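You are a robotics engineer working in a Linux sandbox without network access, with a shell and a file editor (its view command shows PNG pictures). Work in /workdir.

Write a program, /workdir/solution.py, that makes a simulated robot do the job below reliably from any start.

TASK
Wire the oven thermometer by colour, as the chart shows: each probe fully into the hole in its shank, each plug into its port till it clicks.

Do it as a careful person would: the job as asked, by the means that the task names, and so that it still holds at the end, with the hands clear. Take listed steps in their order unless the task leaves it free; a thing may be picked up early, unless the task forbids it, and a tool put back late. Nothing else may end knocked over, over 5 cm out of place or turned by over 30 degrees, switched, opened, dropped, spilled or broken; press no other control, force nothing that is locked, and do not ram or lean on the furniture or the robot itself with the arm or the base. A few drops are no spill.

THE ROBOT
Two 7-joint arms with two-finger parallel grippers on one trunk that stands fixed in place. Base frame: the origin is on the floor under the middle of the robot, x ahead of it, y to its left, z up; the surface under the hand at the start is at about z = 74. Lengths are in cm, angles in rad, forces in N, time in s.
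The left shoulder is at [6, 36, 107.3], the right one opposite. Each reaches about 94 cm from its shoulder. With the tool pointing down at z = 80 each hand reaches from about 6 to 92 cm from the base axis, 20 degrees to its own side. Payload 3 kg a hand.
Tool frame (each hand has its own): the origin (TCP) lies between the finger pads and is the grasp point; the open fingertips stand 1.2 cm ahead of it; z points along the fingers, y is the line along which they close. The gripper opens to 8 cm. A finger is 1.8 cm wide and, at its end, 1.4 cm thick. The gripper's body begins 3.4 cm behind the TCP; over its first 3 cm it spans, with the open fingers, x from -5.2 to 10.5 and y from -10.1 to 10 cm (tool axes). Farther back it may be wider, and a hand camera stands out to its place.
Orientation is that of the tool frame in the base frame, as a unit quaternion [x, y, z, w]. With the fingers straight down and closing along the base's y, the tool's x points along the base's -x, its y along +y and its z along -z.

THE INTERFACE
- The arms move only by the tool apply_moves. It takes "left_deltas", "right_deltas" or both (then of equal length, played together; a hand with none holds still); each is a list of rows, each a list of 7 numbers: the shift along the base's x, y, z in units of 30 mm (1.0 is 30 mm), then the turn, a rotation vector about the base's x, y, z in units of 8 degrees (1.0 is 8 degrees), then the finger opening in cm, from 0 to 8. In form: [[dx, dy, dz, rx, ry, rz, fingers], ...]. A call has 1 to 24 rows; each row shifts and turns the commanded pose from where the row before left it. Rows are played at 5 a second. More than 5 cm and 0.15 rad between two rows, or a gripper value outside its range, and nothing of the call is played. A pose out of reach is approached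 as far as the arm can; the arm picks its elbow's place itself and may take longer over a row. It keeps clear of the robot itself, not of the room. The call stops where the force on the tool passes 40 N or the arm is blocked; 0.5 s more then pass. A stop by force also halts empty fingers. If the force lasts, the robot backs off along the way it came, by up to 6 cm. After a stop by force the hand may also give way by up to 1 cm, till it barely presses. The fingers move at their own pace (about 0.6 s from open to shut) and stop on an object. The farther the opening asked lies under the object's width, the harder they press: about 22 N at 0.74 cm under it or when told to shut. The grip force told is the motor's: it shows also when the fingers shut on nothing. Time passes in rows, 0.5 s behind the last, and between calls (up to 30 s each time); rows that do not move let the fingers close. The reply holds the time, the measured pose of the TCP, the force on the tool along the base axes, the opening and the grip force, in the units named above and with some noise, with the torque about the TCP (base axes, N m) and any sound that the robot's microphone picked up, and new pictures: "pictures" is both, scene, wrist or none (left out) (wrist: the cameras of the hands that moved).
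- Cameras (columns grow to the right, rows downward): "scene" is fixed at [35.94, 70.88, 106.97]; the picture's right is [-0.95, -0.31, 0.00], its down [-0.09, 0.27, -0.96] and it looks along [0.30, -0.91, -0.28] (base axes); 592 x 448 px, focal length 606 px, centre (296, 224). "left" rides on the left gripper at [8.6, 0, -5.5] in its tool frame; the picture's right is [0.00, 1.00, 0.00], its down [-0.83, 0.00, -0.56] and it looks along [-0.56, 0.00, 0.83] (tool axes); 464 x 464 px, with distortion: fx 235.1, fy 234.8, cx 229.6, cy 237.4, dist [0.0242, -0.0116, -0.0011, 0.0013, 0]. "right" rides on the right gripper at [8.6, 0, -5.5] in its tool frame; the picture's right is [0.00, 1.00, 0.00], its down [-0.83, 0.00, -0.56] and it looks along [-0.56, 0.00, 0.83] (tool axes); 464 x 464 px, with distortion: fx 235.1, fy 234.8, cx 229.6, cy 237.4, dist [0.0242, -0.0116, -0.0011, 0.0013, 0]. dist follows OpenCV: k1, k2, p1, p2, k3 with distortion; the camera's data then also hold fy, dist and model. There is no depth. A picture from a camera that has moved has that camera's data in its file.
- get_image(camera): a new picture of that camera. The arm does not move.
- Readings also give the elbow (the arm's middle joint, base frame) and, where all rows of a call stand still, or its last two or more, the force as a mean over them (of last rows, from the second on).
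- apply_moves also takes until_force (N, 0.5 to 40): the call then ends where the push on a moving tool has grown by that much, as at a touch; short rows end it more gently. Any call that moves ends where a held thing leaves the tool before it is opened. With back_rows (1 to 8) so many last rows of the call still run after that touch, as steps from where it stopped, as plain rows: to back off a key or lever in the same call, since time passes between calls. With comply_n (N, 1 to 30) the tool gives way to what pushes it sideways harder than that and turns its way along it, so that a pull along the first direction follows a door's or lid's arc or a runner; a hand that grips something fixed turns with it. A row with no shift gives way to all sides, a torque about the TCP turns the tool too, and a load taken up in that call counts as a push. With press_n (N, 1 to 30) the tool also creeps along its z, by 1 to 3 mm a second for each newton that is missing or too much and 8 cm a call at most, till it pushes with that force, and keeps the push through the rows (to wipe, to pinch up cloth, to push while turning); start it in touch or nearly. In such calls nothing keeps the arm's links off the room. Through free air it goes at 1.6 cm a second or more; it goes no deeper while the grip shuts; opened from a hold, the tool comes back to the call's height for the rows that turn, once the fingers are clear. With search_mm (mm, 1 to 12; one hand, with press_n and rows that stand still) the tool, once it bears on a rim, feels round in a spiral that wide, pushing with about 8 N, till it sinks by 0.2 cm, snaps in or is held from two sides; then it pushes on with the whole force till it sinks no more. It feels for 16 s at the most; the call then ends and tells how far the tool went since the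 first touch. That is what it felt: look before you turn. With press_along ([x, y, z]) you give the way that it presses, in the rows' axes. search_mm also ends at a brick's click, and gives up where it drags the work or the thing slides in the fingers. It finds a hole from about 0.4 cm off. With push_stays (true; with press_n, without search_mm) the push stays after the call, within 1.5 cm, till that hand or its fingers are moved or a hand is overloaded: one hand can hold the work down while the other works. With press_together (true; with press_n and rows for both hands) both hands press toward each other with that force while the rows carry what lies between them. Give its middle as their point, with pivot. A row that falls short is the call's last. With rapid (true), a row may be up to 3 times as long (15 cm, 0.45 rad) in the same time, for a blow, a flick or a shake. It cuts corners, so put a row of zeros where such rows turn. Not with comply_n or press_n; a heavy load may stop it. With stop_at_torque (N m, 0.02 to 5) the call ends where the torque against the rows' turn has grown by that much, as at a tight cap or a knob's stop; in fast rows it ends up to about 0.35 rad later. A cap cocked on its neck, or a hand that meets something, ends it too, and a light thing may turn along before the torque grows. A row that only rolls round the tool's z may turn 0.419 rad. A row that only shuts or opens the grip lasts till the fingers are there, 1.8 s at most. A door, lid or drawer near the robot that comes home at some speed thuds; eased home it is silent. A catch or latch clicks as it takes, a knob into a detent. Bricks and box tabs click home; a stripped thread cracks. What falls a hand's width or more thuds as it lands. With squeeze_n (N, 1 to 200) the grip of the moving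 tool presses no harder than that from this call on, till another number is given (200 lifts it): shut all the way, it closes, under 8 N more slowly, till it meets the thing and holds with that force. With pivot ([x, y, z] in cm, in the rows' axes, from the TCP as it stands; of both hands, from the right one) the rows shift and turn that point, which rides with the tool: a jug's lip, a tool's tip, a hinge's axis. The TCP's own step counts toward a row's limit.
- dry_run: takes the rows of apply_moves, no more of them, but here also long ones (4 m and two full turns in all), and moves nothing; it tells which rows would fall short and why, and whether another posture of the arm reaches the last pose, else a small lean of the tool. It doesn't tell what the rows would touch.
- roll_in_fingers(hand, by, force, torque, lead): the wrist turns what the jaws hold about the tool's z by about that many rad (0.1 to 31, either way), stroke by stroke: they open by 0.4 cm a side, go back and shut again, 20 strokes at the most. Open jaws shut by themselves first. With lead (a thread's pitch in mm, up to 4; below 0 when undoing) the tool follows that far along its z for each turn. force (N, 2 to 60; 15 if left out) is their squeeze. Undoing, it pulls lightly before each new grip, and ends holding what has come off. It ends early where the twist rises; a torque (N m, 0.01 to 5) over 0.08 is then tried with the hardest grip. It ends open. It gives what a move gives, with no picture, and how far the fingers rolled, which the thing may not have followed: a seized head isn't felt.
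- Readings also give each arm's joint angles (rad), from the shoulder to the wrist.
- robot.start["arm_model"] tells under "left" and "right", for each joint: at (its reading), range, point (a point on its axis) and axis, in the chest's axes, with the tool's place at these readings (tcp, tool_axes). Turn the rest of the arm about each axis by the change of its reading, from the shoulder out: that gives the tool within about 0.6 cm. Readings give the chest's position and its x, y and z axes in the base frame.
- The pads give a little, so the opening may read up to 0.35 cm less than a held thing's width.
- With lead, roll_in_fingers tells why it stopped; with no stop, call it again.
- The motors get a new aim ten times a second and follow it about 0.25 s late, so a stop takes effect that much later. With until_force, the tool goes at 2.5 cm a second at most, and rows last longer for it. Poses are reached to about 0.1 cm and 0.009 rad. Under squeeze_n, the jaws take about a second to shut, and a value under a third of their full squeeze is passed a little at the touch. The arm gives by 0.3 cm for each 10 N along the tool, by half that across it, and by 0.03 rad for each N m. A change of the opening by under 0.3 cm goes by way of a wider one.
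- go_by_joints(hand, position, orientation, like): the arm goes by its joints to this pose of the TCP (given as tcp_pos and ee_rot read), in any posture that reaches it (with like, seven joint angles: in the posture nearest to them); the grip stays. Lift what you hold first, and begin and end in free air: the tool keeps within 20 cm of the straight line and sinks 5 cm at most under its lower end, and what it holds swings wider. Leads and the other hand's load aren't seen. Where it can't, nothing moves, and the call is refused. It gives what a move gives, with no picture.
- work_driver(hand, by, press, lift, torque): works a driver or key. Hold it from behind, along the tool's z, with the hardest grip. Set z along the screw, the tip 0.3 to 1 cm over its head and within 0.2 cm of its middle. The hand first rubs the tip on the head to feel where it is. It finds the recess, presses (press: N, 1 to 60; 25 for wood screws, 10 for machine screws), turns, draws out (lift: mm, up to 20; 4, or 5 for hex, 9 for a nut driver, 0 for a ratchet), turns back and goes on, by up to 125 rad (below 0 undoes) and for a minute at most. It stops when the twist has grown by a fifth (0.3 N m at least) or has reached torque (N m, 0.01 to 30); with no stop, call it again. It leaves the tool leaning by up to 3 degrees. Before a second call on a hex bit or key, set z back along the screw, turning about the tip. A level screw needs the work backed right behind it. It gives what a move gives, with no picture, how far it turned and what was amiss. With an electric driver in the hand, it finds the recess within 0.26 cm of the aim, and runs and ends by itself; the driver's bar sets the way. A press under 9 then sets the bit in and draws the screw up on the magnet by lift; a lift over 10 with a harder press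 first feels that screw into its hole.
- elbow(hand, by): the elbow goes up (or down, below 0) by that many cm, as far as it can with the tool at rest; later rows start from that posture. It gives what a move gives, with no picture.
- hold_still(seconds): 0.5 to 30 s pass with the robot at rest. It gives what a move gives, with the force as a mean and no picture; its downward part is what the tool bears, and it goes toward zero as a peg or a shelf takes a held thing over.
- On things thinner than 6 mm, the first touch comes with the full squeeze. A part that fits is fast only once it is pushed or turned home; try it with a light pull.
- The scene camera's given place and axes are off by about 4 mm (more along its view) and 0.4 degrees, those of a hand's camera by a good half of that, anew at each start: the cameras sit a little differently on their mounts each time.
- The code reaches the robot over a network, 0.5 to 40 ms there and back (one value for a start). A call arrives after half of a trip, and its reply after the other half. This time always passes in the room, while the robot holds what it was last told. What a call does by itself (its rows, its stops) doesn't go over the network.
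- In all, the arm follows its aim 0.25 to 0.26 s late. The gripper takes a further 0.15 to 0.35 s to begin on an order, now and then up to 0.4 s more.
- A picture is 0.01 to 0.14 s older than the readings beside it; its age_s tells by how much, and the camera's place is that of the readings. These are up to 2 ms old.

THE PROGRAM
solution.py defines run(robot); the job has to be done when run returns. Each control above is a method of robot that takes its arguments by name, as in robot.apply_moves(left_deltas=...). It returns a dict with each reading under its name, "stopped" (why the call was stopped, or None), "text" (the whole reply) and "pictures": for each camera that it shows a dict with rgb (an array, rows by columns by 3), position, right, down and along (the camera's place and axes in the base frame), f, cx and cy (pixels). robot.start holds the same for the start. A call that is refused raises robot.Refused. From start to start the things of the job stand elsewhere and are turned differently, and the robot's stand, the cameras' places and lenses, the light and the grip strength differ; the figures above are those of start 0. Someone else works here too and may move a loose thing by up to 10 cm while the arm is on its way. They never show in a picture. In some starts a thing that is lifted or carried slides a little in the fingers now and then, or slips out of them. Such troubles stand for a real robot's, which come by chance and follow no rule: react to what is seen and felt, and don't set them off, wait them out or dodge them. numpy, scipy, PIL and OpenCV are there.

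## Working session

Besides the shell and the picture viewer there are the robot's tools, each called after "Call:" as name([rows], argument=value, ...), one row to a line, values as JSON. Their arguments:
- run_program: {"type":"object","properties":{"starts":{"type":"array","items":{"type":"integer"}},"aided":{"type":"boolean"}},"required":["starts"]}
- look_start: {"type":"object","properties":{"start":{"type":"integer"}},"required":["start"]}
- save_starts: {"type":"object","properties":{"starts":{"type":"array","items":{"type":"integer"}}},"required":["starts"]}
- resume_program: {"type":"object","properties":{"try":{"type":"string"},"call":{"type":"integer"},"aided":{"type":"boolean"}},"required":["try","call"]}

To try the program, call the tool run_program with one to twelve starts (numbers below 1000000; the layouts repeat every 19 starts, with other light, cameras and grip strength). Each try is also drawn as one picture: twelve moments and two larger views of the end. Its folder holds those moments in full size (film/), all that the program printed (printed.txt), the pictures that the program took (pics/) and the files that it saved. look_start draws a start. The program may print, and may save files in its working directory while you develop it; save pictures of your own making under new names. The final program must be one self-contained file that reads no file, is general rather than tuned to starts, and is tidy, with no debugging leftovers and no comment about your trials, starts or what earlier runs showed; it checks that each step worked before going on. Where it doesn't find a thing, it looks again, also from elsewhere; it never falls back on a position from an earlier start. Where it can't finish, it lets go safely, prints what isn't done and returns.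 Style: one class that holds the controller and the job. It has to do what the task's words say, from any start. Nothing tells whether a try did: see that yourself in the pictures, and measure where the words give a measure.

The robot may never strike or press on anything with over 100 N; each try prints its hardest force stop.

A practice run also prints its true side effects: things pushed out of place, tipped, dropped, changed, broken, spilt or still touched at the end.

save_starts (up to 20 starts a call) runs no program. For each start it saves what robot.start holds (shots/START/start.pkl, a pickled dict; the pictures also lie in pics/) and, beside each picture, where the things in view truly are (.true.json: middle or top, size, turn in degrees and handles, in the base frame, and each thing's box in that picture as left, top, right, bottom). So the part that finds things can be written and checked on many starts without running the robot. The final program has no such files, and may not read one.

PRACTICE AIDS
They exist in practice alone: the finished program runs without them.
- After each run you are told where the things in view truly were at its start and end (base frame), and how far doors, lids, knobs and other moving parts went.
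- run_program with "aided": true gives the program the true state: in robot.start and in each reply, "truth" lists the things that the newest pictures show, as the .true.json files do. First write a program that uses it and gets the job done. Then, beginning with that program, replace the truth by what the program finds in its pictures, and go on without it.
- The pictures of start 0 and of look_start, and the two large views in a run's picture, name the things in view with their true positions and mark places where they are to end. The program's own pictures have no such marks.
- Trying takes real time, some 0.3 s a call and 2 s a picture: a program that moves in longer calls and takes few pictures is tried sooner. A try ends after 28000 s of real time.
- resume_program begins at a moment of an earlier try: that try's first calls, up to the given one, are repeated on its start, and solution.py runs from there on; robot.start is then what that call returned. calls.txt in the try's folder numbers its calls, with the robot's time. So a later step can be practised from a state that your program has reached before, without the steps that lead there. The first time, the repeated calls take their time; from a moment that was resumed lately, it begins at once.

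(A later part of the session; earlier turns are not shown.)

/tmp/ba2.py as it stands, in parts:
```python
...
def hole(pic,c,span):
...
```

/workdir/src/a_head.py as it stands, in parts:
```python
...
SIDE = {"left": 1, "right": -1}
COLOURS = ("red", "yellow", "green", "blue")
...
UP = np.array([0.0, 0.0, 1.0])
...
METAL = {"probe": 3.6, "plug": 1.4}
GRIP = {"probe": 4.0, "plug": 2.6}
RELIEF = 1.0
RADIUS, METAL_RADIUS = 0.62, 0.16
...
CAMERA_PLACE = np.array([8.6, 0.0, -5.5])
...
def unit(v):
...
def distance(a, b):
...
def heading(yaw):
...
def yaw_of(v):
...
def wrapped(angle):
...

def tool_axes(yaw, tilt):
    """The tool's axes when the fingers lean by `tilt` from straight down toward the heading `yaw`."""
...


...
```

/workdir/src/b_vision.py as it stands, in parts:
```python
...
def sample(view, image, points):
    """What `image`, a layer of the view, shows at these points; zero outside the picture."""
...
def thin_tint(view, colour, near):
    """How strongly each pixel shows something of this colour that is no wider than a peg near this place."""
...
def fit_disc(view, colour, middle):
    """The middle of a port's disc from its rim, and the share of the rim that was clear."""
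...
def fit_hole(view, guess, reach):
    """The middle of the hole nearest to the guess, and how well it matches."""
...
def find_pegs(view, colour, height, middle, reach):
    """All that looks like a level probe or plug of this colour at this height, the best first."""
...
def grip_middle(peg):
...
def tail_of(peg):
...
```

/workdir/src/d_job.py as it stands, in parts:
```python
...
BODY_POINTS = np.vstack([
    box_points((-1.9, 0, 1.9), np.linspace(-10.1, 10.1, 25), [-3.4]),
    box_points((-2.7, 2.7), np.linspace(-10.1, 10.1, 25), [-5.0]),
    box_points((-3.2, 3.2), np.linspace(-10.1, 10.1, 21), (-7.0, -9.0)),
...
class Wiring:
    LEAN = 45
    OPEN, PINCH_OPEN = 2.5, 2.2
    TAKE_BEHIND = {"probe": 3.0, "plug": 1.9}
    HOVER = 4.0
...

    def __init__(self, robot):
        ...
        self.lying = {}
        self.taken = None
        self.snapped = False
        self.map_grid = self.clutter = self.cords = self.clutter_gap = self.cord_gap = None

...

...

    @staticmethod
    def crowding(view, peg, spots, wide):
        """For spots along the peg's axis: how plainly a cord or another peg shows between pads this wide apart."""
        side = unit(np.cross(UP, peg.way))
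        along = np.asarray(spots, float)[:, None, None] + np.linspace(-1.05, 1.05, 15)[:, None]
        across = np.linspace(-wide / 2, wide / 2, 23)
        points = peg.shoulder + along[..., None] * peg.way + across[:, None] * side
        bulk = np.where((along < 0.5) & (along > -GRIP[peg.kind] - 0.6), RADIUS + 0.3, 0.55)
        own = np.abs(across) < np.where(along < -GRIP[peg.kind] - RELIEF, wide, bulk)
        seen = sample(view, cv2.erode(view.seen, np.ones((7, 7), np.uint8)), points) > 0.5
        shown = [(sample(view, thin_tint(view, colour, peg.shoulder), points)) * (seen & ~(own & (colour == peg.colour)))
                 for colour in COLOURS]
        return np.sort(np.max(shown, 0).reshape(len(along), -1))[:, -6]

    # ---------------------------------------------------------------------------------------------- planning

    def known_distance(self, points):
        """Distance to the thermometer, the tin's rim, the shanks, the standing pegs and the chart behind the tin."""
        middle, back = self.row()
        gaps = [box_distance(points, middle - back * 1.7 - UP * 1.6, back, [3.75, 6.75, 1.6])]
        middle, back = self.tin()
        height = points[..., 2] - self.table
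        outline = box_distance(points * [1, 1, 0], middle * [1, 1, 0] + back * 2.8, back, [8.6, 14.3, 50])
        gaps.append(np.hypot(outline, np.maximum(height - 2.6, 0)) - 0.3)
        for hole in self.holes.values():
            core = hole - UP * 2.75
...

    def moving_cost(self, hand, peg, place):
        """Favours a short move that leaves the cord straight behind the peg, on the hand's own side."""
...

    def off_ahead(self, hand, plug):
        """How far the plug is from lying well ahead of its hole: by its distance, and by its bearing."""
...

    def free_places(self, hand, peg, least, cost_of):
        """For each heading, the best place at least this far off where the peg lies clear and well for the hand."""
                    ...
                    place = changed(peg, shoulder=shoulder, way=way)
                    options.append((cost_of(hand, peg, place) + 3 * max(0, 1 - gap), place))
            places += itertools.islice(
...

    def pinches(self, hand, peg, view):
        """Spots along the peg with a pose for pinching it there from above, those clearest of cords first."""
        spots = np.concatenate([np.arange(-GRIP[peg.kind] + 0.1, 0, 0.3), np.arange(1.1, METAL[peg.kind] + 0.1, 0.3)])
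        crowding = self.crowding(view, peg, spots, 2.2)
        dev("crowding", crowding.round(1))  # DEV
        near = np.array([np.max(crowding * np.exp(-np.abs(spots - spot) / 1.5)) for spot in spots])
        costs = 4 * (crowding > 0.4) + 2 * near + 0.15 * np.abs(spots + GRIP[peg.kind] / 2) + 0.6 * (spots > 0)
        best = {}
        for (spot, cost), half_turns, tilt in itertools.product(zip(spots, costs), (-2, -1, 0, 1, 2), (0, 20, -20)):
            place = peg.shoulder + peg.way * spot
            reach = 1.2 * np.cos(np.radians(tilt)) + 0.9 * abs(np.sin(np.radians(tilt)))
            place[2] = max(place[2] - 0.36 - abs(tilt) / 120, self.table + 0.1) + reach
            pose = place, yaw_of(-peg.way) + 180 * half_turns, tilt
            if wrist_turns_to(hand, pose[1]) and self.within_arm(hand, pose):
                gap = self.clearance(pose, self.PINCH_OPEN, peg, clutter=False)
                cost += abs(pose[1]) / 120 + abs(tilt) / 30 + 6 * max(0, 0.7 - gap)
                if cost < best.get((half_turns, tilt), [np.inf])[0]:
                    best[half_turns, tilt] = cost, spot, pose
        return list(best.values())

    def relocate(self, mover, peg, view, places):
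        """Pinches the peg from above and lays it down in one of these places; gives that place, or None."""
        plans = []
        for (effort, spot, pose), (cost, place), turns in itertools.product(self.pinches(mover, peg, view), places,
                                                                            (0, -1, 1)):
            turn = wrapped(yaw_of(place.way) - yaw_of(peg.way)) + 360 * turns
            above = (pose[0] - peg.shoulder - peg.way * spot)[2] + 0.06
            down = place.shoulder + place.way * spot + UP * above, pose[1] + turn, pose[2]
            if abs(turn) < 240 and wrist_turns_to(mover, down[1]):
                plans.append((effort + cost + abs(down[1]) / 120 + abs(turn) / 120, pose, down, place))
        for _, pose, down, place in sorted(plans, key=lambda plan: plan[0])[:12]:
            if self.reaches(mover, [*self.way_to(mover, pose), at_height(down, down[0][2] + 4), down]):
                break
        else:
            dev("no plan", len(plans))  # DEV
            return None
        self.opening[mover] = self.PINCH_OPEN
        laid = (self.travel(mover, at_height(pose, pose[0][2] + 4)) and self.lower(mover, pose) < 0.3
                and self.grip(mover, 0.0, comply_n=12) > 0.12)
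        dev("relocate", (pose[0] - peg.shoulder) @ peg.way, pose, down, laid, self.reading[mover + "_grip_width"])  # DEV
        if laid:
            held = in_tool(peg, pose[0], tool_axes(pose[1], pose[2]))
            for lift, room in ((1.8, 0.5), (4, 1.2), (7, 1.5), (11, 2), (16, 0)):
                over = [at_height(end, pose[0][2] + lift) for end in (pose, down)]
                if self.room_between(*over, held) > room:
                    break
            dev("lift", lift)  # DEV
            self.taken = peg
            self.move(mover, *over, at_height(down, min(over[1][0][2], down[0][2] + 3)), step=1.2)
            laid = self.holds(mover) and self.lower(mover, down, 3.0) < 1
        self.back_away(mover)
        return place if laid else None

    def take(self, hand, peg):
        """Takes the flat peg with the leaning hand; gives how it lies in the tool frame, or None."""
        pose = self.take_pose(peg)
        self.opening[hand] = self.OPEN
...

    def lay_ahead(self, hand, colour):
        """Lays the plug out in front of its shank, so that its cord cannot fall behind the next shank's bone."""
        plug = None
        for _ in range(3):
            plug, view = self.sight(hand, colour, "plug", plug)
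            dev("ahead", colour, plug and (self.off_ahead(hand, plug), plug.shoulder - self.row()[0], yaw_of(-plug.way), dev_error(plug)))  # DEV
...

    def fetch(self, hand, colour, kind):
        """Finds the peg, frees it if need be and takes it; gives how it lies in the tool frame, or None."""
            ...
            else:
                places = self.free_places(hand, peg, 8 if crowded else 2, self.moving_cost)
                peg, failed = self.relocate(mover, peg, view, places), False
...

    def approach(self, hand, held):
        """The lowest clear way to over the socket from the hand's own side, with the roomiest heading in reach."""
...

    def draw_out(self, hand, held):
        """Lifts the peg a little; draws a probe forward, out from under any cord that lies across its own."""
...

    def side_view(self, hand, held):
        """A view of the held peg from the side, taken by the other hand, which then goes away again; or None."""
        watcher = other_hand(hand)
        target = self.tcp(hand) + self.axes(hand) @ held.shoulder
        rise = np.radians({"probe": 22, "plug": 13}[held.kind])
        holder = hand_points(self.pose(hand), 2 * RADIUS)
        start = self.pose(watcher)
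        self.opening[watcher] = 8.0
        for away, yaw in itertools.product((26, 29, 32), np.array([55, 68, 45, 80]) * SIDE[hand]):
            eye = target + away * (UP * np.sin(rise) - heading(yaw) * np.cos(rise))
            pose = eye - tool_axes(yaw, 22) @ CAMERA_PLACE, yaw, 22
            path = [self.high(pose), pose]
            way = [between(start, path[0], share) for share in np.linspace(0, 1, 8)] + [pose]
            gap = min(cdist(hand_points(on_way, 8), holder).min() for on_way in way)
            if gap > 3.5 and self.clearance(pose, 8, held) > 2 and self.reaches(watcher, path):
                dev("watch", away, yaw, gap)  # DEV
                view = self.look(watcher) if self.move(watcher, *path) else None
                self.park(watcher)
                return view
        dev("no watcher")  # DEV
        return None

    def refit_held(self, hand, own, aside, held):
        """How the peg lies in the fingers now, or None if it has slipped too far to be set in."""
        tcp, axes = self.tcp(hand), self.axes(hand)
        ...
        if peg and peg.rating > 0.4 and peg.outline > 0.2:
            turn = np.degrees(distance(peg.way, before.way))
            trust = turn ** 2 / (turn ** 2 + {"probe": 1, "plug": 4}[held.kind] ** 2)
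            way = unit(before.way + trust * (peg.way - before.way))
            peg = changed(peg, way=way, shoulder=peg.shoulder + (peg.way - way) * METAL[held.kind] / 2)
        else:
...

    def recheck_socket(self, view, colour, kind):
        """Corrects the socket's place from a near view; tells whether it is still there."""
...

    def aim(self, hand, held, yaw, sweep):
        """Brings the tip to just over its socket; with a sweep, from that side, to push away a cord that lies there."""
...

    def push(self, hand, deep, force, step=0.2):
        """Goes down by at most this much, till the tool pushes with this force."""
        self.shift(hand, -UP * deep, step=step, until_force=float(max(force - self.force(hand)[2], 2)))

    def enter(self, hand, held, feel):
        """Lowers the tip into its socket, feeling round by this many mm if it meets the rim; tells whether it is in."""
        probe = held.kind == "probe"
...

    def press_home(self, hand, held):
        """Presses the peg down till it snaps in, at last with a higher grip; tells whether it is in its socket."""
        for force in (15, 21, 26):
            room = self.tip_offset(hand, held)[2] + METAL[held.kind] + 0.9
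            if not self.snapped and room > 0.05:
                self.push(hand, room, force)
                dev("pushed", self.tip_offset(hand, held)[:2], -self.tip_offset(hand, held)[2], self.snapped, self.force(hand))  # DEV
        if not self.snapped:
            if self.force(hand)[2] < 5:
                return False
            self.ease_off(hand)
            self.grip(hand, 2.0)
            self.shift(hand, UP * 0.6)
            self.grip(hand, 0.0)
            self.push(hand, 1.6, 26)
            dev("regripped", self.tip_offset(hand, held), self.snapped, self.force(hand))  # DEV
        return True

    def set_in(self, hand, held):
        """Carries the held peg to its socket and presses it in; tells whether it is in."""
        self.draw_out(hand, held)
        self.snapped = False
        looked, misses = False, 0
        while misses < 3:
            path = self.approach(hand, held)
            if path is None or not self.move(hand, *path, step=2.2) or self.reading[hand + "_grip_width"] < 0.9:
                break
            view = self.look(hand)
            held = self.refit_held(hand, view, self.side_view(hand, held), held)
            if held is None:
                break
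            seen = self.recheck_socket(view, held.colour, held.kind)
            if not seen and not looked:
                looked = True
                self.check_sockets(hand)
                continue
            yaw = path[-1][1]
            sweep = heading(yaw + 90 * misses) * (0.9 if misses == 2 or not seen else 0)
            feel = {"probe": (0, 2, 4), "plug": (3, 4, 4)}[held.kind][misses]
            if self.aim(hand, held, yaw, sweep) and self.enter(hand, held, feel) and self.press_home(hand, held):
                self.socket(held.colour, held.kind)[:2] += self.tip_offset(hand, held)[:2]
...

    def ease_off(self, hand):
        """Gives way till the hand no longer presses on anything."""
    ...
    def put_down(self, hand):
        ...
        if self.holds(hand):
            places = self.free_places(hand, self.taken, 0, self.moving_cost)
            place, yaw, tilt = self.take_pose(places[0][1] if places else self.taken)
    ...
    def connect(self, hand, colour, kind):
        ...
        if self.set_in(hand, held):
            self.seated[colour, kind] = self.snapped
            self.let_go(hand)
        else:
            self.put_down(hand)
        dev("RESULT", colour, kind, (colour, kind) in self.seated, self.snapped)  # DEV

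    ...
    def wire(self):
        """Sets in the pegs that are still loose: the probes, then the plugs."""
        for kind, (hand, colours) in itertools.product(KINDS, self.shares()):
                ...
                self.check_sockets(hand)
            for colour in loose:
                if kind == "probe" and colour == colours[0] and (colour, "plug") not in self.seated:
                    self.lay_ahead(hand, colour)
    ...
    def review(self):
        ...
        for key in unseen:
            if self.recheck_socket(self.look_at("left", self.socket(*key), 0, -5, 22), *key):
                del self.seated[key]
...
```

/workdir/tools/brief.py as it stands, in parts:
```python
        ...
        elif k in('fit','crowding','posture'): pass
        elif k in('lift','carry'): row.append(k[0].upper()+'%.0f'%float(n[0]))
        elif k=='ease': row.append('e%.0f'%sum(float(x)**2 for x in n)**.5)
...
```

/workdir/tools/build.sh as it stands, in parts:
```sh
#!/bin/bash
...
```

View /workdir/view/a.png

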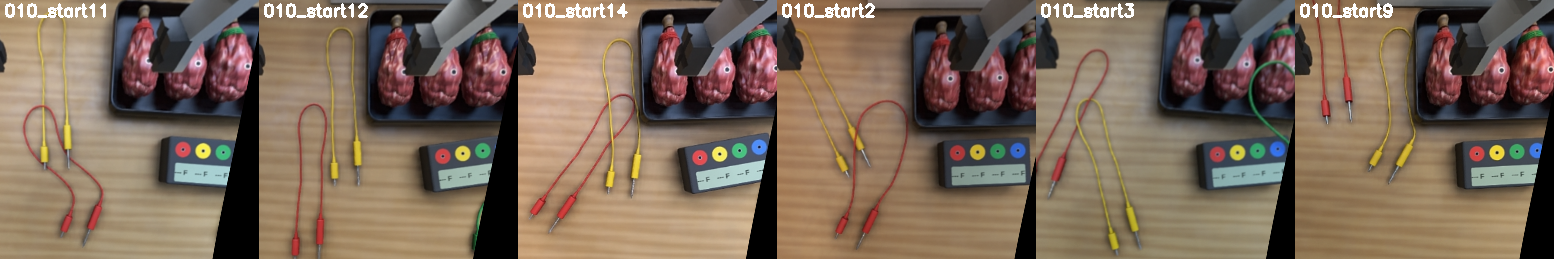

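View /workdir/runs/010_start12/film.png

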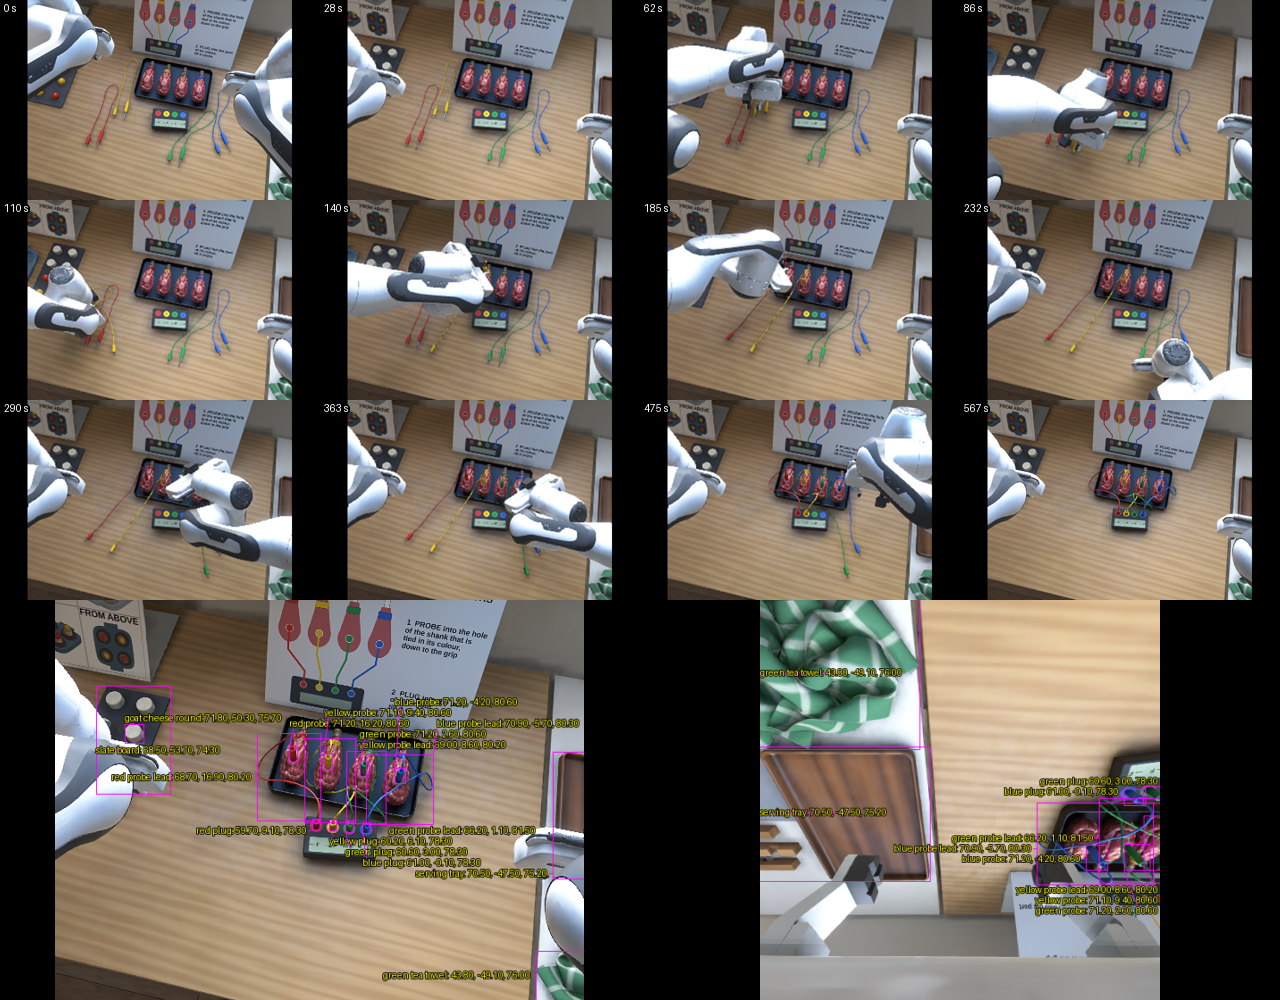

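```bash
cd /workdir && cp -r src /tmp/w/src_010 && python3 - <<'EOF'
import re
p='src/d_job.py'; s=open(p).read()
def cut(start,end):
    global s
    i=s.index(start); j=s.index(end,i); s=s[:i]+s[j:]
def put(start,end,new):
    global s
    i=s.index(start); j=s.index(end,i); s=s[:i]+new+s[j:]
def rep(a,b):
    global s
    assert s.count(a)==1,(a,s.count(a)); s=s.replace(a,b)
cut('    def off_ahead(','    def free_places(')
cut('    def lay_ahead(','    def fetch(')
rep('def free_places(self, hand, peg, least, cost_of):','def free_places(self, hand, peg, least):')
rep('cost_of(hand, peg, place) + 3','self.moving_cost(hand, peg, place) + 3')
rep('self.free_places(hand, peg, 8 if crowded else 2, self.moving_cost)','self.free_places(hand, peg, 8 if crowded else 2)')
rep('self.free_places(hand, self.taken, 0, self.moving_cost)','self.free_places(hand, self.taken, 0)')
rep('''    OPEN, PINCH_OPEN = 2.5, 2.2
''','''    OPEN = 2.5
''')
rep('''        self.taken = None
''','''        self.taken = None
        self.failed_pinches = []
''')
put('    @staticmethod\n    def crowding(','    # ---------------------------------------------------------------------------------------------- planning','''    @staticmethod
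    def intruders(view, peg, spots, start, end):
        """For spots along the peg's axis: how plainly cords and other pegs show on a patch as wide as a finger, between
        these two distances to the peg's left. The values of each patch are in rising order."""
        side = unit(np.cross(UP, peg.way))
        along = np.asarray(spots, float)[:, None, None] + np.linspace(-1.05, 1.05, 15)[:, None]
        across = np.linspace(start, end, 23)
        points = peg.shoulder + along[..., None] * peg.way + across[:, None] * side
        bulk = np.where((along < 0.5) & (along > -GRIP[peg.kind] - 0.6), RADIUS + 0.3, 0.55)
        own = (np.abs(across) < bulk) | (along < -GRIP[peg.kind] - RELIEF)
        seen = sample(view, cv2.erode(view.seen, np.ones((7, 7), np.uint8)), points) > 0.5
        shown = [sample(view, thin_tint(view, colour, peg.shoulder), points) * (seen & ~(own & (colour == peg.colour)))
                 for colour in COLOURS]
        return np.sort(np.max(shown, 0).reshape(len(along), -1))

    def crowding(self, view, peg, spots, opening):
        """For each spot: how plainly something else shows between pads that are this far apart."""
        return self.intruders(view, peg, spots, -opening / 2, opening / 2)[:, -6]

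    def underfoot(self, view, peg, spots, opening):
        """For each spot: how plainly something wider than a cord shows where a finger would come down."""
        return np.max([self.intruders(view, peg, spots, side * opening / 2, side * (opening / 2 + 1.45))[:, -100]
                       for side in (-1, 1)], 0)

''')
put('    def moving_cost(','    def free_places(','''    def cords_crossed(self, start, end):
        on_cord = self.on_map(self.cords, start + np.outer(np.arange(1.5, distance(start, end), 0.2), unit(end - start)))
        return np.count_nonzero(on_cord[1:] & ~on_cord[:-1])

    def moving_cost(self, hand, peg, place):
        """Favours a short move that leaves the cord straight behind the peg, on the hand's own side."""
        old, new = tail_of(peg), tail_of(place)
        anchor = old - peg.way * 10
        aside = (place.shoulder - self.row()[0])[1] * SIDE[hand]
        cost = 0.2 * distance(new, old) + 0.3 * max(0, 10 - distance(new, anchor)) + 3 * self.in_the_way(peg, old, new)
        cost += (wrapped(yaw_of(place.way) - yaw_of(new - anchor)) / 35) ** 2 + 0.3 * max(0, 38 - place.shoulder[0])
        cost += 1.5 * self.cords_crossed(grip_middle(peg), grip_middle(place)) + 0.3 * max(0, 10 - aside)
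        return cost + (self.strain(peg, new) if peg.kind == "plug" and (peg.colour, "probe") in self.seated else 0)

''')
put('    def pinches(','    def relocate(','''    def pinches(self, hand, peg, view):
        """Ways to pinch the peg from above, by its grip or its metal: each with its cost, spot, opening and pose."""
        best = {}
        for first, last, opening in ((0.1 - GRIP[peg.kind], 0, 2.2), (1.1, METAL[peg.kind] + 0.1, 1.5)):
            spots = np.arange(first, last, 0.3)
            crowding, underfoot = (rate(view, peg, spots, opening) for rate in (self.crowding, self.underfoot))
            dev("crowding", crowding.round(1), underfoot.round(1))  # DEV
            for (spot, crowded, blocked), half_turns, tilt in itertools.product(
                    zip(spots, crowding > 0.4, underfoot > 0.35), (-2, -1, 0, 1, 2), (0, 20, -20)):
                place = peg.shoulder + peg.way * spot
                cost = 4 * crowded + 5 * blocked + 2 * np.max(crowding * np.exp(-np.abs(spots - spot) / 1.5))
                cost += 5 * sum(distance(place, failed) < 0.9 for failed in self.failed_pinches)
                cost += 0.15 * abs(spot + GRIP[peg.kind] / 2) + 0.6 * (spot > 0)
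                reach = 1.2 * np.cos(np.radians(tilt)) + 0.9 * abs(np.sin(np.radians(tilt)))
                place[2] = max(place[2] - (0.26 if crowded else 0.36) - abs(tilt) / 120, self.table + 0.1) + reach
                pose = place, yaw_of(-peg.way) + 180 * half_turns, tilt
                if wrist_turns_to(hand, pose[1]) and self.within_arm(hand, pose):
                    gap = self.clearance(pose, opening, peg, clutter=False)
                    cost += abs(pose[1]) / 120 + abs(tilt) / 30 + 6 * max(0, 0.7 - gap)
                    if cost < best.get((half_turns, tilt), [np.inf])[0]:
                        best[half_turns, tilt] = cost, spot, opening, pose
        return list(best.values())

''')
put('    def relocate(','    def take(','''    def relocate(self, mover, peg, view, places):
        """Pinches the peg from above and lays it down in one of these places; gives that place, or None."""
        plans = []
        for (effort, spot, opening, pose), (cost, place), turns in itertools.product(
                self.pinches(mover, peg, view), places, (0, -1, 1)):
            turn = wrapped(yaw_of(place.way) - yaw_of(peg.way)) + 360 * turns
            above = (pose[0] - peg.shoulder - peg.way * spot)[2] + 0.06
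            down = place.shoulder + place.way * spot + UP * above, pose[1] + turn, pose[2]
            if abs(turn) < 240 and wrist_turns_to(mover, down[1]):
                plans.append((effort + cost + (abs(down[1]) + abs(turn)) / 120, spot, opening, pose, down, place))
        for _, spot, opening, pose, down, place in sorted(plans, key=lambda plan: plan[0])[:12]:
            if self.reaches(mover, [*self.way_to(mover, pose), at_height(down, down[0][2] + 4), down]):
                break
        else:
            dev("no plan", len(plans))  # DEV
            return None
        self.opening[mover] = opening
        laid = (self.travel(mover, at_height(pose, pose[0][2] + 4)) and self.lower(mover, pose) < 0.3
                and self.grip(mover, 0.0, comply_n=12) > 0.12)
        dev("relocate", spot, pose, down, laid, self.reading[mover + "_grip_width"])  # DEV
        if laid:
            held = in_tool(peg, pose[0], tool_axes(pose[1], pose[2]))
            for lift, room in ((1.8, 0.5), (4, 1.2), (7, 1.5), (11, 2), (16, 0)):
                over = [at_height(end, pose[0][2] + lift) for end in (pose, down)]
                if self.room_between(*over, held) > room:
                    break
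            dev("lift", lift)  # DEV
            self.taken = peg
            self.move(mover, *over, at_height(down, min(over[1][0][2], down[0][2] + 3)), step=1.2)
            laid = self.holds(mover) and self.lower(mover, down, 3.0) < 1
        if not laid:
            self.failed_pinches.append(peg.shoulder + peg.way * spot)
        self.back_away(mover)
        return place if laid else None

''')
put('    def approach(','    def draw_out(','''    def approach(self, hand, held, from_table):
        """The lowest clear way to over the socket, with the roomiest heading in reach.

        Pegs come from the hand's own side, but an inner probe comes from the front, down a long lane: so the outer
        probe, which stands by then, keeps its cord from falling behind the bones."""
        best, lanes = {"probe": -45, "plug": -62}[held.kind], [5]
        if held.kind == "probe" and held.colour == dict(self.shares())[hand][0]:
            best, lanes = yaw_of(self.tin()[1]) * SIDE[hand] - 5, [18, 14, 10, 5]
        options = []
        for yaw in (best + np.arange(-54, 60, 6)) * SIDE[hand]:
            seat = self.over_socket(held, yaw, -METAL[held.kind])
            body = seat[0] + BODY_POINTS @ tool_axes(*seat[1:]).T
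            options.append((abs(yaw * SIDE[hand] - best) / 40 - 2 * min(self.known_distance(body).min(), 1.0), yaw, seat))
        options.sort(key=lambda option: option[0])
        for (_, yaw, seat), lane in itertools.product(options[:10], lanes if from_table else [0]):
            hover = self.over_socket(held, yaw, self.HOVER)
            gate = hover[0] - heading(yaw) * lane, *hover[1:]
            for height in np.linspace(hover[0][2] + 0.5, max(hover[0][2] + 0.5, self.table + 17.5), 4):
                path = [at_height(self.pose(hand), height), at_height(gate, height)]
                if self.room_between(*path, held) > 2:
                    break
            if self.reaches(hand, [*path, hover, seat]):
                dev("carry", height - self.table, yaw, lane)  # DEV
                return [*path, hover]
        return None

''')
put('    def side_view(','    def refit_held(','''    def side_view(self, hand, held):
        """A view of the held peg from the side, taken by the other hand, which then goes away again; or None."""
        watcher = other_hand(hand)
        target = self.tcp(hand) + self.axes(hand) @ held.shoulder
        holder = hand_points(self.pose(hand), 2 * RADIUS)
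        start = self.pose(watcher)
        self.opening[watcher] = 8.0
        for (_, turn), away in itertools.product(enumerate((115, 102, 125, 90, 68)), (26, 29, 32)):
            yaw = self.pose(hand)[1] + turn * SIDE[hand]
            rise = np.radians(min({"probe": 22, "plug": 13}[held.kind], turn - 60))
            eye = target + away * (UP * np.sin(rise) - heading(yaw) * np.cos(rise))
            pose = eye - tool_axes(yaw, 24) @ CAMERA_PLACE, yaw, 24
            path = [self.high(pose), pose]
            way = [between(start, path[0], share) for share in np.linspace(0, 1, 8)] + [pose]
            gap = min(cdist(hand_points(on_way, 8), holder).min() for on_way in way)
            if gap > 3.5 and self.clearance(pose, 8, held) > 2 and self.reaches(watcher, path):
                dev("watch", away, turn, gap)  # DEV
                view = self.look(watcher) if self.move(watcher, *path) else None
                self.park(watcher)
                return view
        dev("no watcher")  # DEV
        return None

'''.replace('for (_, turn), away in itertools.product(enumerate((115, 102, 125, 90, 68)), (26, 29, 32)):','for turn, away in itertools.product((115, 102, 125, 90, 68), (26, 29, 32)):'))
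put('    def recheck_socket(','    def aim(','''    def recheck_socket(self, view, colour, kind, least, trust):
        """Corrects the socket's place if the view shows it this clearly; a small correction counts by `trust`."""
        known = self.socket(colour, kind)
        place, quality = fit_hole(view, known, 1.2) if kind == "probe" else fit_disc(view, colour, known)
        dev("socket", quality, place - known)  # DEV
        if quality > least:
            known += (place - known) * (trust if distance(place, known) < 0.3 - 0.25 * trust else 1)
        return quality > least

''')
put('    def push(','    def enter(','''    def push(self, hand, deep, force, step=0.2):
        """Goes down by at most this much, till the tool pushes with this force; tells whether it met that force."""
        self.shift(hand, -UP * deep, step=step, until_force=float(max(force - self.force(hand)[2], 2)))
        return bool(self.reading["stopped"])

''')
put('    def press_home(','    def ease_off(','''    def press_home(self, hand, held):
        """Presses the peg down till it snaps in, at last with a higher grip; tells whether it is in its socket."""
        resisted = False
        for force in (15, 21, 26):
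            room = self.tip_offset(hand, held)[2] + METAL[held.kind] + 0.9
            if not self.snapped and room > 0.05:
                resisted |= self.push(hand, room, force)
                dev("pushed", self.tip_offset(hand, held)[:2], -self.tip_offset(hand, held)[2], self.snapped, self.force(hand))  # DEV
        if resisted and not self.snapped:
            self.ease_off(hand)
            self.grip(hand, 2.0)
            self.shift(hand, UP * 0.6)
            self.grip(hand, 0.0)
            self.push(hand, 1.6, 26)
            dev("regripped", self.tip_offset(hand, held), self.snapped, self.force(hand))  # DEV
        return resisted or self.snapped

    def set_in(self, hand, held):
        """Carries the held peg to its socket and presses it in; tells whether it is in."""
        self.draw_out(hand, held)
        self.snapped = False
        colour, kind = held.colour, held.kind
        looked, misses = False, 0
        while misses < 3:
            path = self.approach(hand, held, not (looked or misses))
            if path is None or not self.move(hand, *path, step=2.2) or self.reading[hand + "_grip_width"] < 0.9:
                break
            own, aside = self.look(hand), self.side_view(hand, held)
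            held = self.refit_held(hand, own, aside, held)
            if held is None:
                break
            seen = (self.recheck_socket(own, colour, kind, 0.7, 0.6)
                    or aside is not None and self.recheck_socket(aside, colour, kind, 0.6, 0.2)
                    or self.recheck_socket(own, colour, kind, 0.55, 0.2))
            if not seen and not looked:
                looked = True
                self.check_sockets(hand)
                continue
            yaw = path[-1][1]
            sweep = heading(yaw + 90 * misses) * (0.9 if misses == 2 or not seen else 0)
            feel = {"probe": (0, 2, 4), "plug": (3, 4, 4)}[kind][misses]
            if self.aim(hand, held, yaw, sweep) and self.enter(hand, held, feel) and self.press_home(hand, held):
                self.socket(colour, kind)[:2] += self.tip_offset(hand, held)[:2]
                return True
            self.shift(hand, UP * (self.HOVER - self.tip_offset(hand, held)[2]), step=1.0)
            misses += 1
        return False

''')
put('            for colour in loose:\n','                for _ in range(3):\n','''            for colour in loose[::-1] if kind == "probe" else loose:
''')
rep('"""Sets in the pegs that are still loose: the probes, then the plugs."""','"""Sets in the pegs that are still loose: the probes from the outside inward, then the plugs the other way."""')
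rep('0, -5, 22), *key):','0, -5, 22), *key, 0.55, 0.2):')
open(p,'w').write(s)
EOF
grep -n "PINCH_OPEN\|lay_ahead\|cost_of" src/d_job.py; tools/build.sh dev
```

```text
1489 solution.py
```

```bash
cd /workdir && python3 -m py_compile solution.py && echo ok && grep -n "    def " src/d_job.py | awk '{print $1,$3}' | tr '\n' ' ' | cut -c1-3000; echo; diff <(cat src/[a-d]_*.py tools/dev.py) solution.py && echo built; python3 -m pyflakes solution.py 2>&1 | head
```

```text
ok
69: __init__(self, 86: tcp(self, 89: axes(self, 92: pose(self, 98: rows(self, 114: send(self, 120: rest(self, 123: move(self, 135: shift(self, 139: grip(self, 143: holds(self, 146: force(self, 149: high(self, 153: way_to(self, 156: travel(self, 160: reaches(self, 173: within_arm(self, 182: park(self, 201: look(self, 207: view_pose(self, 218: look_at(self, 225: row(self): 230: tin(self): 235: socket(self, 238: find_thermometer(self): 249: calibrate(self): 269: update_sockets(self, 292: check_sockets(self, 300: update_map(self, 317: on_map(self, 321: look_alikes(self, 327: note_pegs(self, 347: search(self, 362: sight(self, 379: nearest_hand(self, 382: inspect(self, 397: inspect_in_depth(self, 415: refit_flat(self, 422: intruders(view, 436: crowding(self, 440: underfoot(self, 447: known_distance(self, 466: clearance(self, 478: room_between(self, 484: take_pose(self, 489: can_take(self, 494: strain(self, 506: in_the_way(self, 511: cords_crossed(self, 515: moving_cost(self, 525: free_places(self, 550: lower(self, 559: back_away(self, 565: pinches(self, 588: relocate(self, 623: take(self, 640: fetch(self, 665: over_socket(self, 670: tip_offset(self, 674: approach(self, 700: draw_out(self, 707: side_view(self, 730: refit_held(self, 750: recheck_socket(self, 759: aim(self, 774: push(self, 779: enter(self, 792: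 press_home(self, 809: set_in(self, 840: ease_off(self, 851: let_go(self, 857: put_down(self, 868: connect(self, 880: shares(self): 885: wire(self): 897: review(self): 912: report(self, 923: work(self): 

built
python3.13: No module named pyflakes
```

```bash
cd /workdir && sed -n '/    def wire(/,/^def run/p' src/d_job.py
```

```text
    def wire(self):
        """Sets in the pegs that are still loose: the probes from the outside inward, then the plugs the other way."""
        for kind, (hand, colours) in itertools.product(KINDS, self.shares()):
            loose = [colour for colour in colours if (colour, kind) not in self.seated]
            if loose and self.seated:
                self.opening[hand] = 8.0
                self.check_sockets(hand)
            for colour in loose[::-1] if kind == "probe" else loose:
                for _ in range(3):
                    if (colour, kind) not in self.seated and (kind == "probe" or (colour, "probe") in self.seated):
                        self.connect(hand, colour, kind)

    def review(self):
        """Looks whether the pegs stand in their sockets. Counts those as loose again whose sockets show empty."""
        unseen = set(self.seated)
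        for yaw, hand in itertools.product((-15, -45, 15), HANDS[::-1]):
            if unseen:
                self.opening[hand] = 8.0
                middle, back = self.row()
                view = self.look_at(hand, middle + back * 4 + UP * 2, yaw * SIDE[hand], 28, 26)
                unseen = {key for key in unseen if not stands(view, *key, self.socket(*key))}
                dev("review", sorted(unseen))  # DEV
        for key in unseen:
            if self.recheck_socket(self.look_at("left", self.socket(*key), 0, -5, 22), *key, 0.55, 0.2):
                del self.seated[key]
        return unseen

    def report(self, unseen):
        faults = []
        for kind, colour in itertools.product(KINDS, COLOURS):
            if (colour, kind) not in self.seated:
                faults.append(f"the {colour} {kind} is not in")
            elif not self.seated[colour, kind]:
                faults.append(f"the {colour} {kind} is in, but did not snap home")
            elif (colour, kind) in unseen:
                faults.append(f"the {colour} {kind} snapped home, but was not seen standing at the end")
        print("Not done: " + "; ".join(faults) + "." if faults else "Done: all four probes and plugs are in.")

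    def work(self):
        if not (self.find_thermometer() and any(self.calibrate() for _ in range(3))):
            print("Not done: the thermometer and the shanks were not found; nothing was wired.")
            return
        unseen = set()
        try:
            for _ in range(2):
                self.wire()
                unseen = self.review()
                if len(self.seated) == len(KINDS) * len(COLOURS):
                    break
        except self.robot.Refused as refusal:
            print("The robot refused a move:", refusal)
            for hand in HANDS:
                self.put_down(hand)
        for hand in HANDS:
            self.park(hand)
        self.report(unseen)


def run(robot):
```

```bash
cd /workdir && python3 - <<'EOF'
p='src/d_job.py'; s=open(p).read()
def put(start,end,new):
    global s
    i=s.index(start); j=s.index(end,i); s=s[:i]+new+s[j:]
def rep(a,b):
    global s
    assert s.count(a)==1,(a,s.count(a)); s=s.replace(a,b)
put('    def recheck_socket(','    def aim(','''    def recheck_socket(self, view, colour, kind, least, error):
        """Corrects the socket's place if the view, with its usual error, shows it this clearly; tells whether it did."""
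        known = self.socket(colour, kind)
        place, quality = fit_hole(view, known, 1.2) if kind == "probe" else fit_disc(view, colour, known)
        dev("socket", quality, place - known)  # DEV
        if quality > least:
            known += (place - known) * trust(distance(place, known), error)
        return quality > least

''')
rep('own, colour, kind, 0.7, 0.6)','own, colour, kind, 0.7, 0.045)')
rep('''            turn = np.degrees(distance(peg.way, before.way))
            trust = turn ** 2 / (turn ** 2 + {"probe": 1, "plug": 4}[held.kind] ** 2)
            way = unit(before.way + trust * (peg.way - before.way))
''','''            turn = np.degrees(distance(peg.way, before.way))
            way = unit(before.way + trust(turn, {"probe": 1, "plug": 4}[held.kind]) * (peg.way - before.way))
''')
rep('''                self.socket(colour, kind)[:2] += self.tip_offset(hand, held)[:2]
                return True
''','''                offset = self.tip_offset(hand, held)
                self.socket(colour, kind)[:2] += offset[:2]
                self.seated[colour, kind] = self.snapped and -offset[2] > METAL[kind] - 0.15
                return True
''')
rep('''            self.seated[colour, kind] = self.snapped
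            self.let_go(hand)''','''            self.let_go(hand)''')
rep('is in, but did not snap home','is in, but may not be fully home')
rep('''(colour, kind) in self.seated, self.snapped)  # DEV''','''(colour, kind) in self.seated, bool(self.seated.get((colour, kind))))  # DEV''')
open(p,'w').write(s)
p='src/a_head.py'; s=open(p).read()
rep('''def tool_axes(''','''def trust(change, error):
    """The share of a measured change to believe, given the measurement's usual error."""
    return change ** 2 / (change ** 2 + error ** 2)


def tool_axes(''')
open(p,'w').write(s)
EOF
tools/build.sh dev
cat > /tmp/w/u1.py <<'EOF'
exec(open('/workdir/tools/lib.py').read())
exec(open('/workdir/src/d_job.py').read())
J=Wiring.__new__(Wiring)
for st in (14,11,2,9):
    d,L=load(10,st)
    for l in open(d+'/dev.txt'):
        w=l.split()
        if len(w)>4 and w[2]=='found' and 'flat True' in l:
            e=at(L,int(w[0][1:])); v=ev(e)
            import re
            sh=np.array(list(map(float,re.search(r'\[([^\]]*)\]',l.split('] ',1)[1]).group(1).split())))
            P=[p for p in find_pegs(v,w[3],e['table']+RADIUS,sh,6) if p.kind==w[4]]
            if not P: continue
            p=P[0]
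            a=np.arange(0.1-GRIP[p.kind],0,0.3); b=np.arange(1.1,METAL[p.kind]+.1,.3)
            u=np.r_[J.underfoot(v,p,a,2.2),J.underfoot(v,p,b,1.5)]; c=np.r_[J.crowding(v,p,a,2.2),J.crowding(v,p,b,1.5)]
            if u.max()>0.25 or c.max()>0.4: print(st,w[0],w[3],w[4],'U',''.join(str(min(9,int(x*10))) for x in u),'C',''.join(str(min(9,int(x*10))) for x in c))
EOF
python3 /tmp/w/u1.py; grep -n "relocate" runs/010_start14/dev.txt | cut -c1-150; python3 -c "
exec(open('/workdir/tools/lib.py').read())
show([(10,14,[91,141]),(10,11,[59,243]),(10,2,[46]),(10,9,[161])],6,0.8,(100,130,360,400))"
```

```text
1494 solution.py
14 [47 yellow probe U 0000000000244000000000 C 0000000000008999999359
14 [63 yellow probe U 0000000023322111000000 C 0000000003777888700000
14 [91 red probe U 0002578889999864100000 C 8899988999999889999999
14 [101 red probe U 0245678888999765320000 C 7644433335668024788999
14 [111 red probe U 0013467788899776432221 C 7766655333345000000158
14 [121 red probe U 0123457888899875433211 C 7754433222234000001358
14 [131 red probe U 0012456778889776543221 C 7765532111111000000025
14 [141 red probe U 0000025678889775542222 C 8999998885310000000000
11 [47 yellow probe U 0000111110000101111000 C 0000000046666999999500
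11 [59 yellow probe U 0000000000000000000000 C 8887700000559999500000
11 [128 yellow probe U 0000000000000332100000 C 6544420000007776000000
11 [144 yellow probe U 0000000000000431000000 C 7621000000028000000000
11 [156 yellow probe U 0000000000235420000000 C 0000000000000000000000
11 [166 yellow probe U 8899998777777653100000 C 4000000002477000000000
11 [178 yellow probe U 0000000000145100000000 C 0000000000000000000000
11 [190 yellow probe U 8888875555555100000000 C 0000000000000000000000
11 [243 red probe U 8887775000000000000000 C 9999985300000000000000
11 [416 yellow plug U 00000000288 C 00000000799
2 [46 yellow probe U 0000000000000000000000 C 9999999999999000000000
9 [47 yellow probe U 0000000000000000001111 C 0000000000000000049999
9 [161 green probe U 0000000000000000000000 C 4444000000000000000000
5:[36 72s] relocate -1.30 ([49.72 18.18 75.45] -7.61 0) ([37.31 14.01 75.51] -15.00 0) True 1.14
10:[52 101s] relocate -3.30 ([53.1  13.7  75.45] -7.74 0) ([46.75 19.5  75.51] -15.00 0) True 1.14
27:[95 176s] relocate -3.90 ([52.99 13.93 75.53] -40.73 20) ([54.79 21.66 75.59] -55.00 20) False 2.20
30:[105 195s] relocate -2.40 ([51.81 14.88 75.53] -44.17 20) ([42.52 14.47 75.59] -35.00 20) False 2.21
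33:[115 212s] relocate -1.20 ([50.92 15.72 75.45] -45.72 0) ([41.54 15.16 75.51] -35.00 0) False 2.23
36:[125 231s] relocate -2.10 ([51.55 15.03 75.53] -46.37 20) ([42.28 14.65 75.59] -35.00 20) False 2.17
39:[135 249s] relocate -1.80 ([51.3  15.27 75.53] -47.31 20) ([42.03 14.82 75.59] -35.00 20) False 2.13
42:[146 269s] relocate 3.50 ([47.52 18.87 75.53] -43.37 -20) ([37.69 17.86 75.59] -35.00 -20) True 0.26
58:[187 344s] relocate -1.30 ([39.14 -9.89 75.45] 30.83 0) ([ 40.15 -19.91  75.51] 35.00 0) True 1.16
63:[203 374s] relocate -2.10 ([ 43.63 -11.82  75.45] 31.48 0) ([ 46.29 -18.93  75.51] 55.00 0) True 1.12
87:[257 461s] relocate -2.10 ([ 45.95 -30.8   75.45] -10.12 0) ([ 49.99 -24.54  75.51] -25.00 0) True 1.12
```

View /workdir/view/a.png

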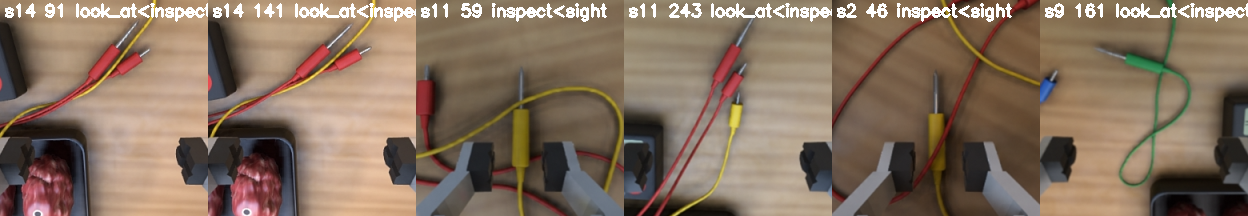

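```bash
cd /workdir
sed -i "s/elif k in('lift','carry'): row.append(k\[0\].upper()+'%.0f'%float(n\[0\]))/elif k in('lift','carry'): row.append(k[0].upper()+'\/'.join('%.0f'%float(x) for x in n))/" tools/brief.py
```

```text
(no output)
```

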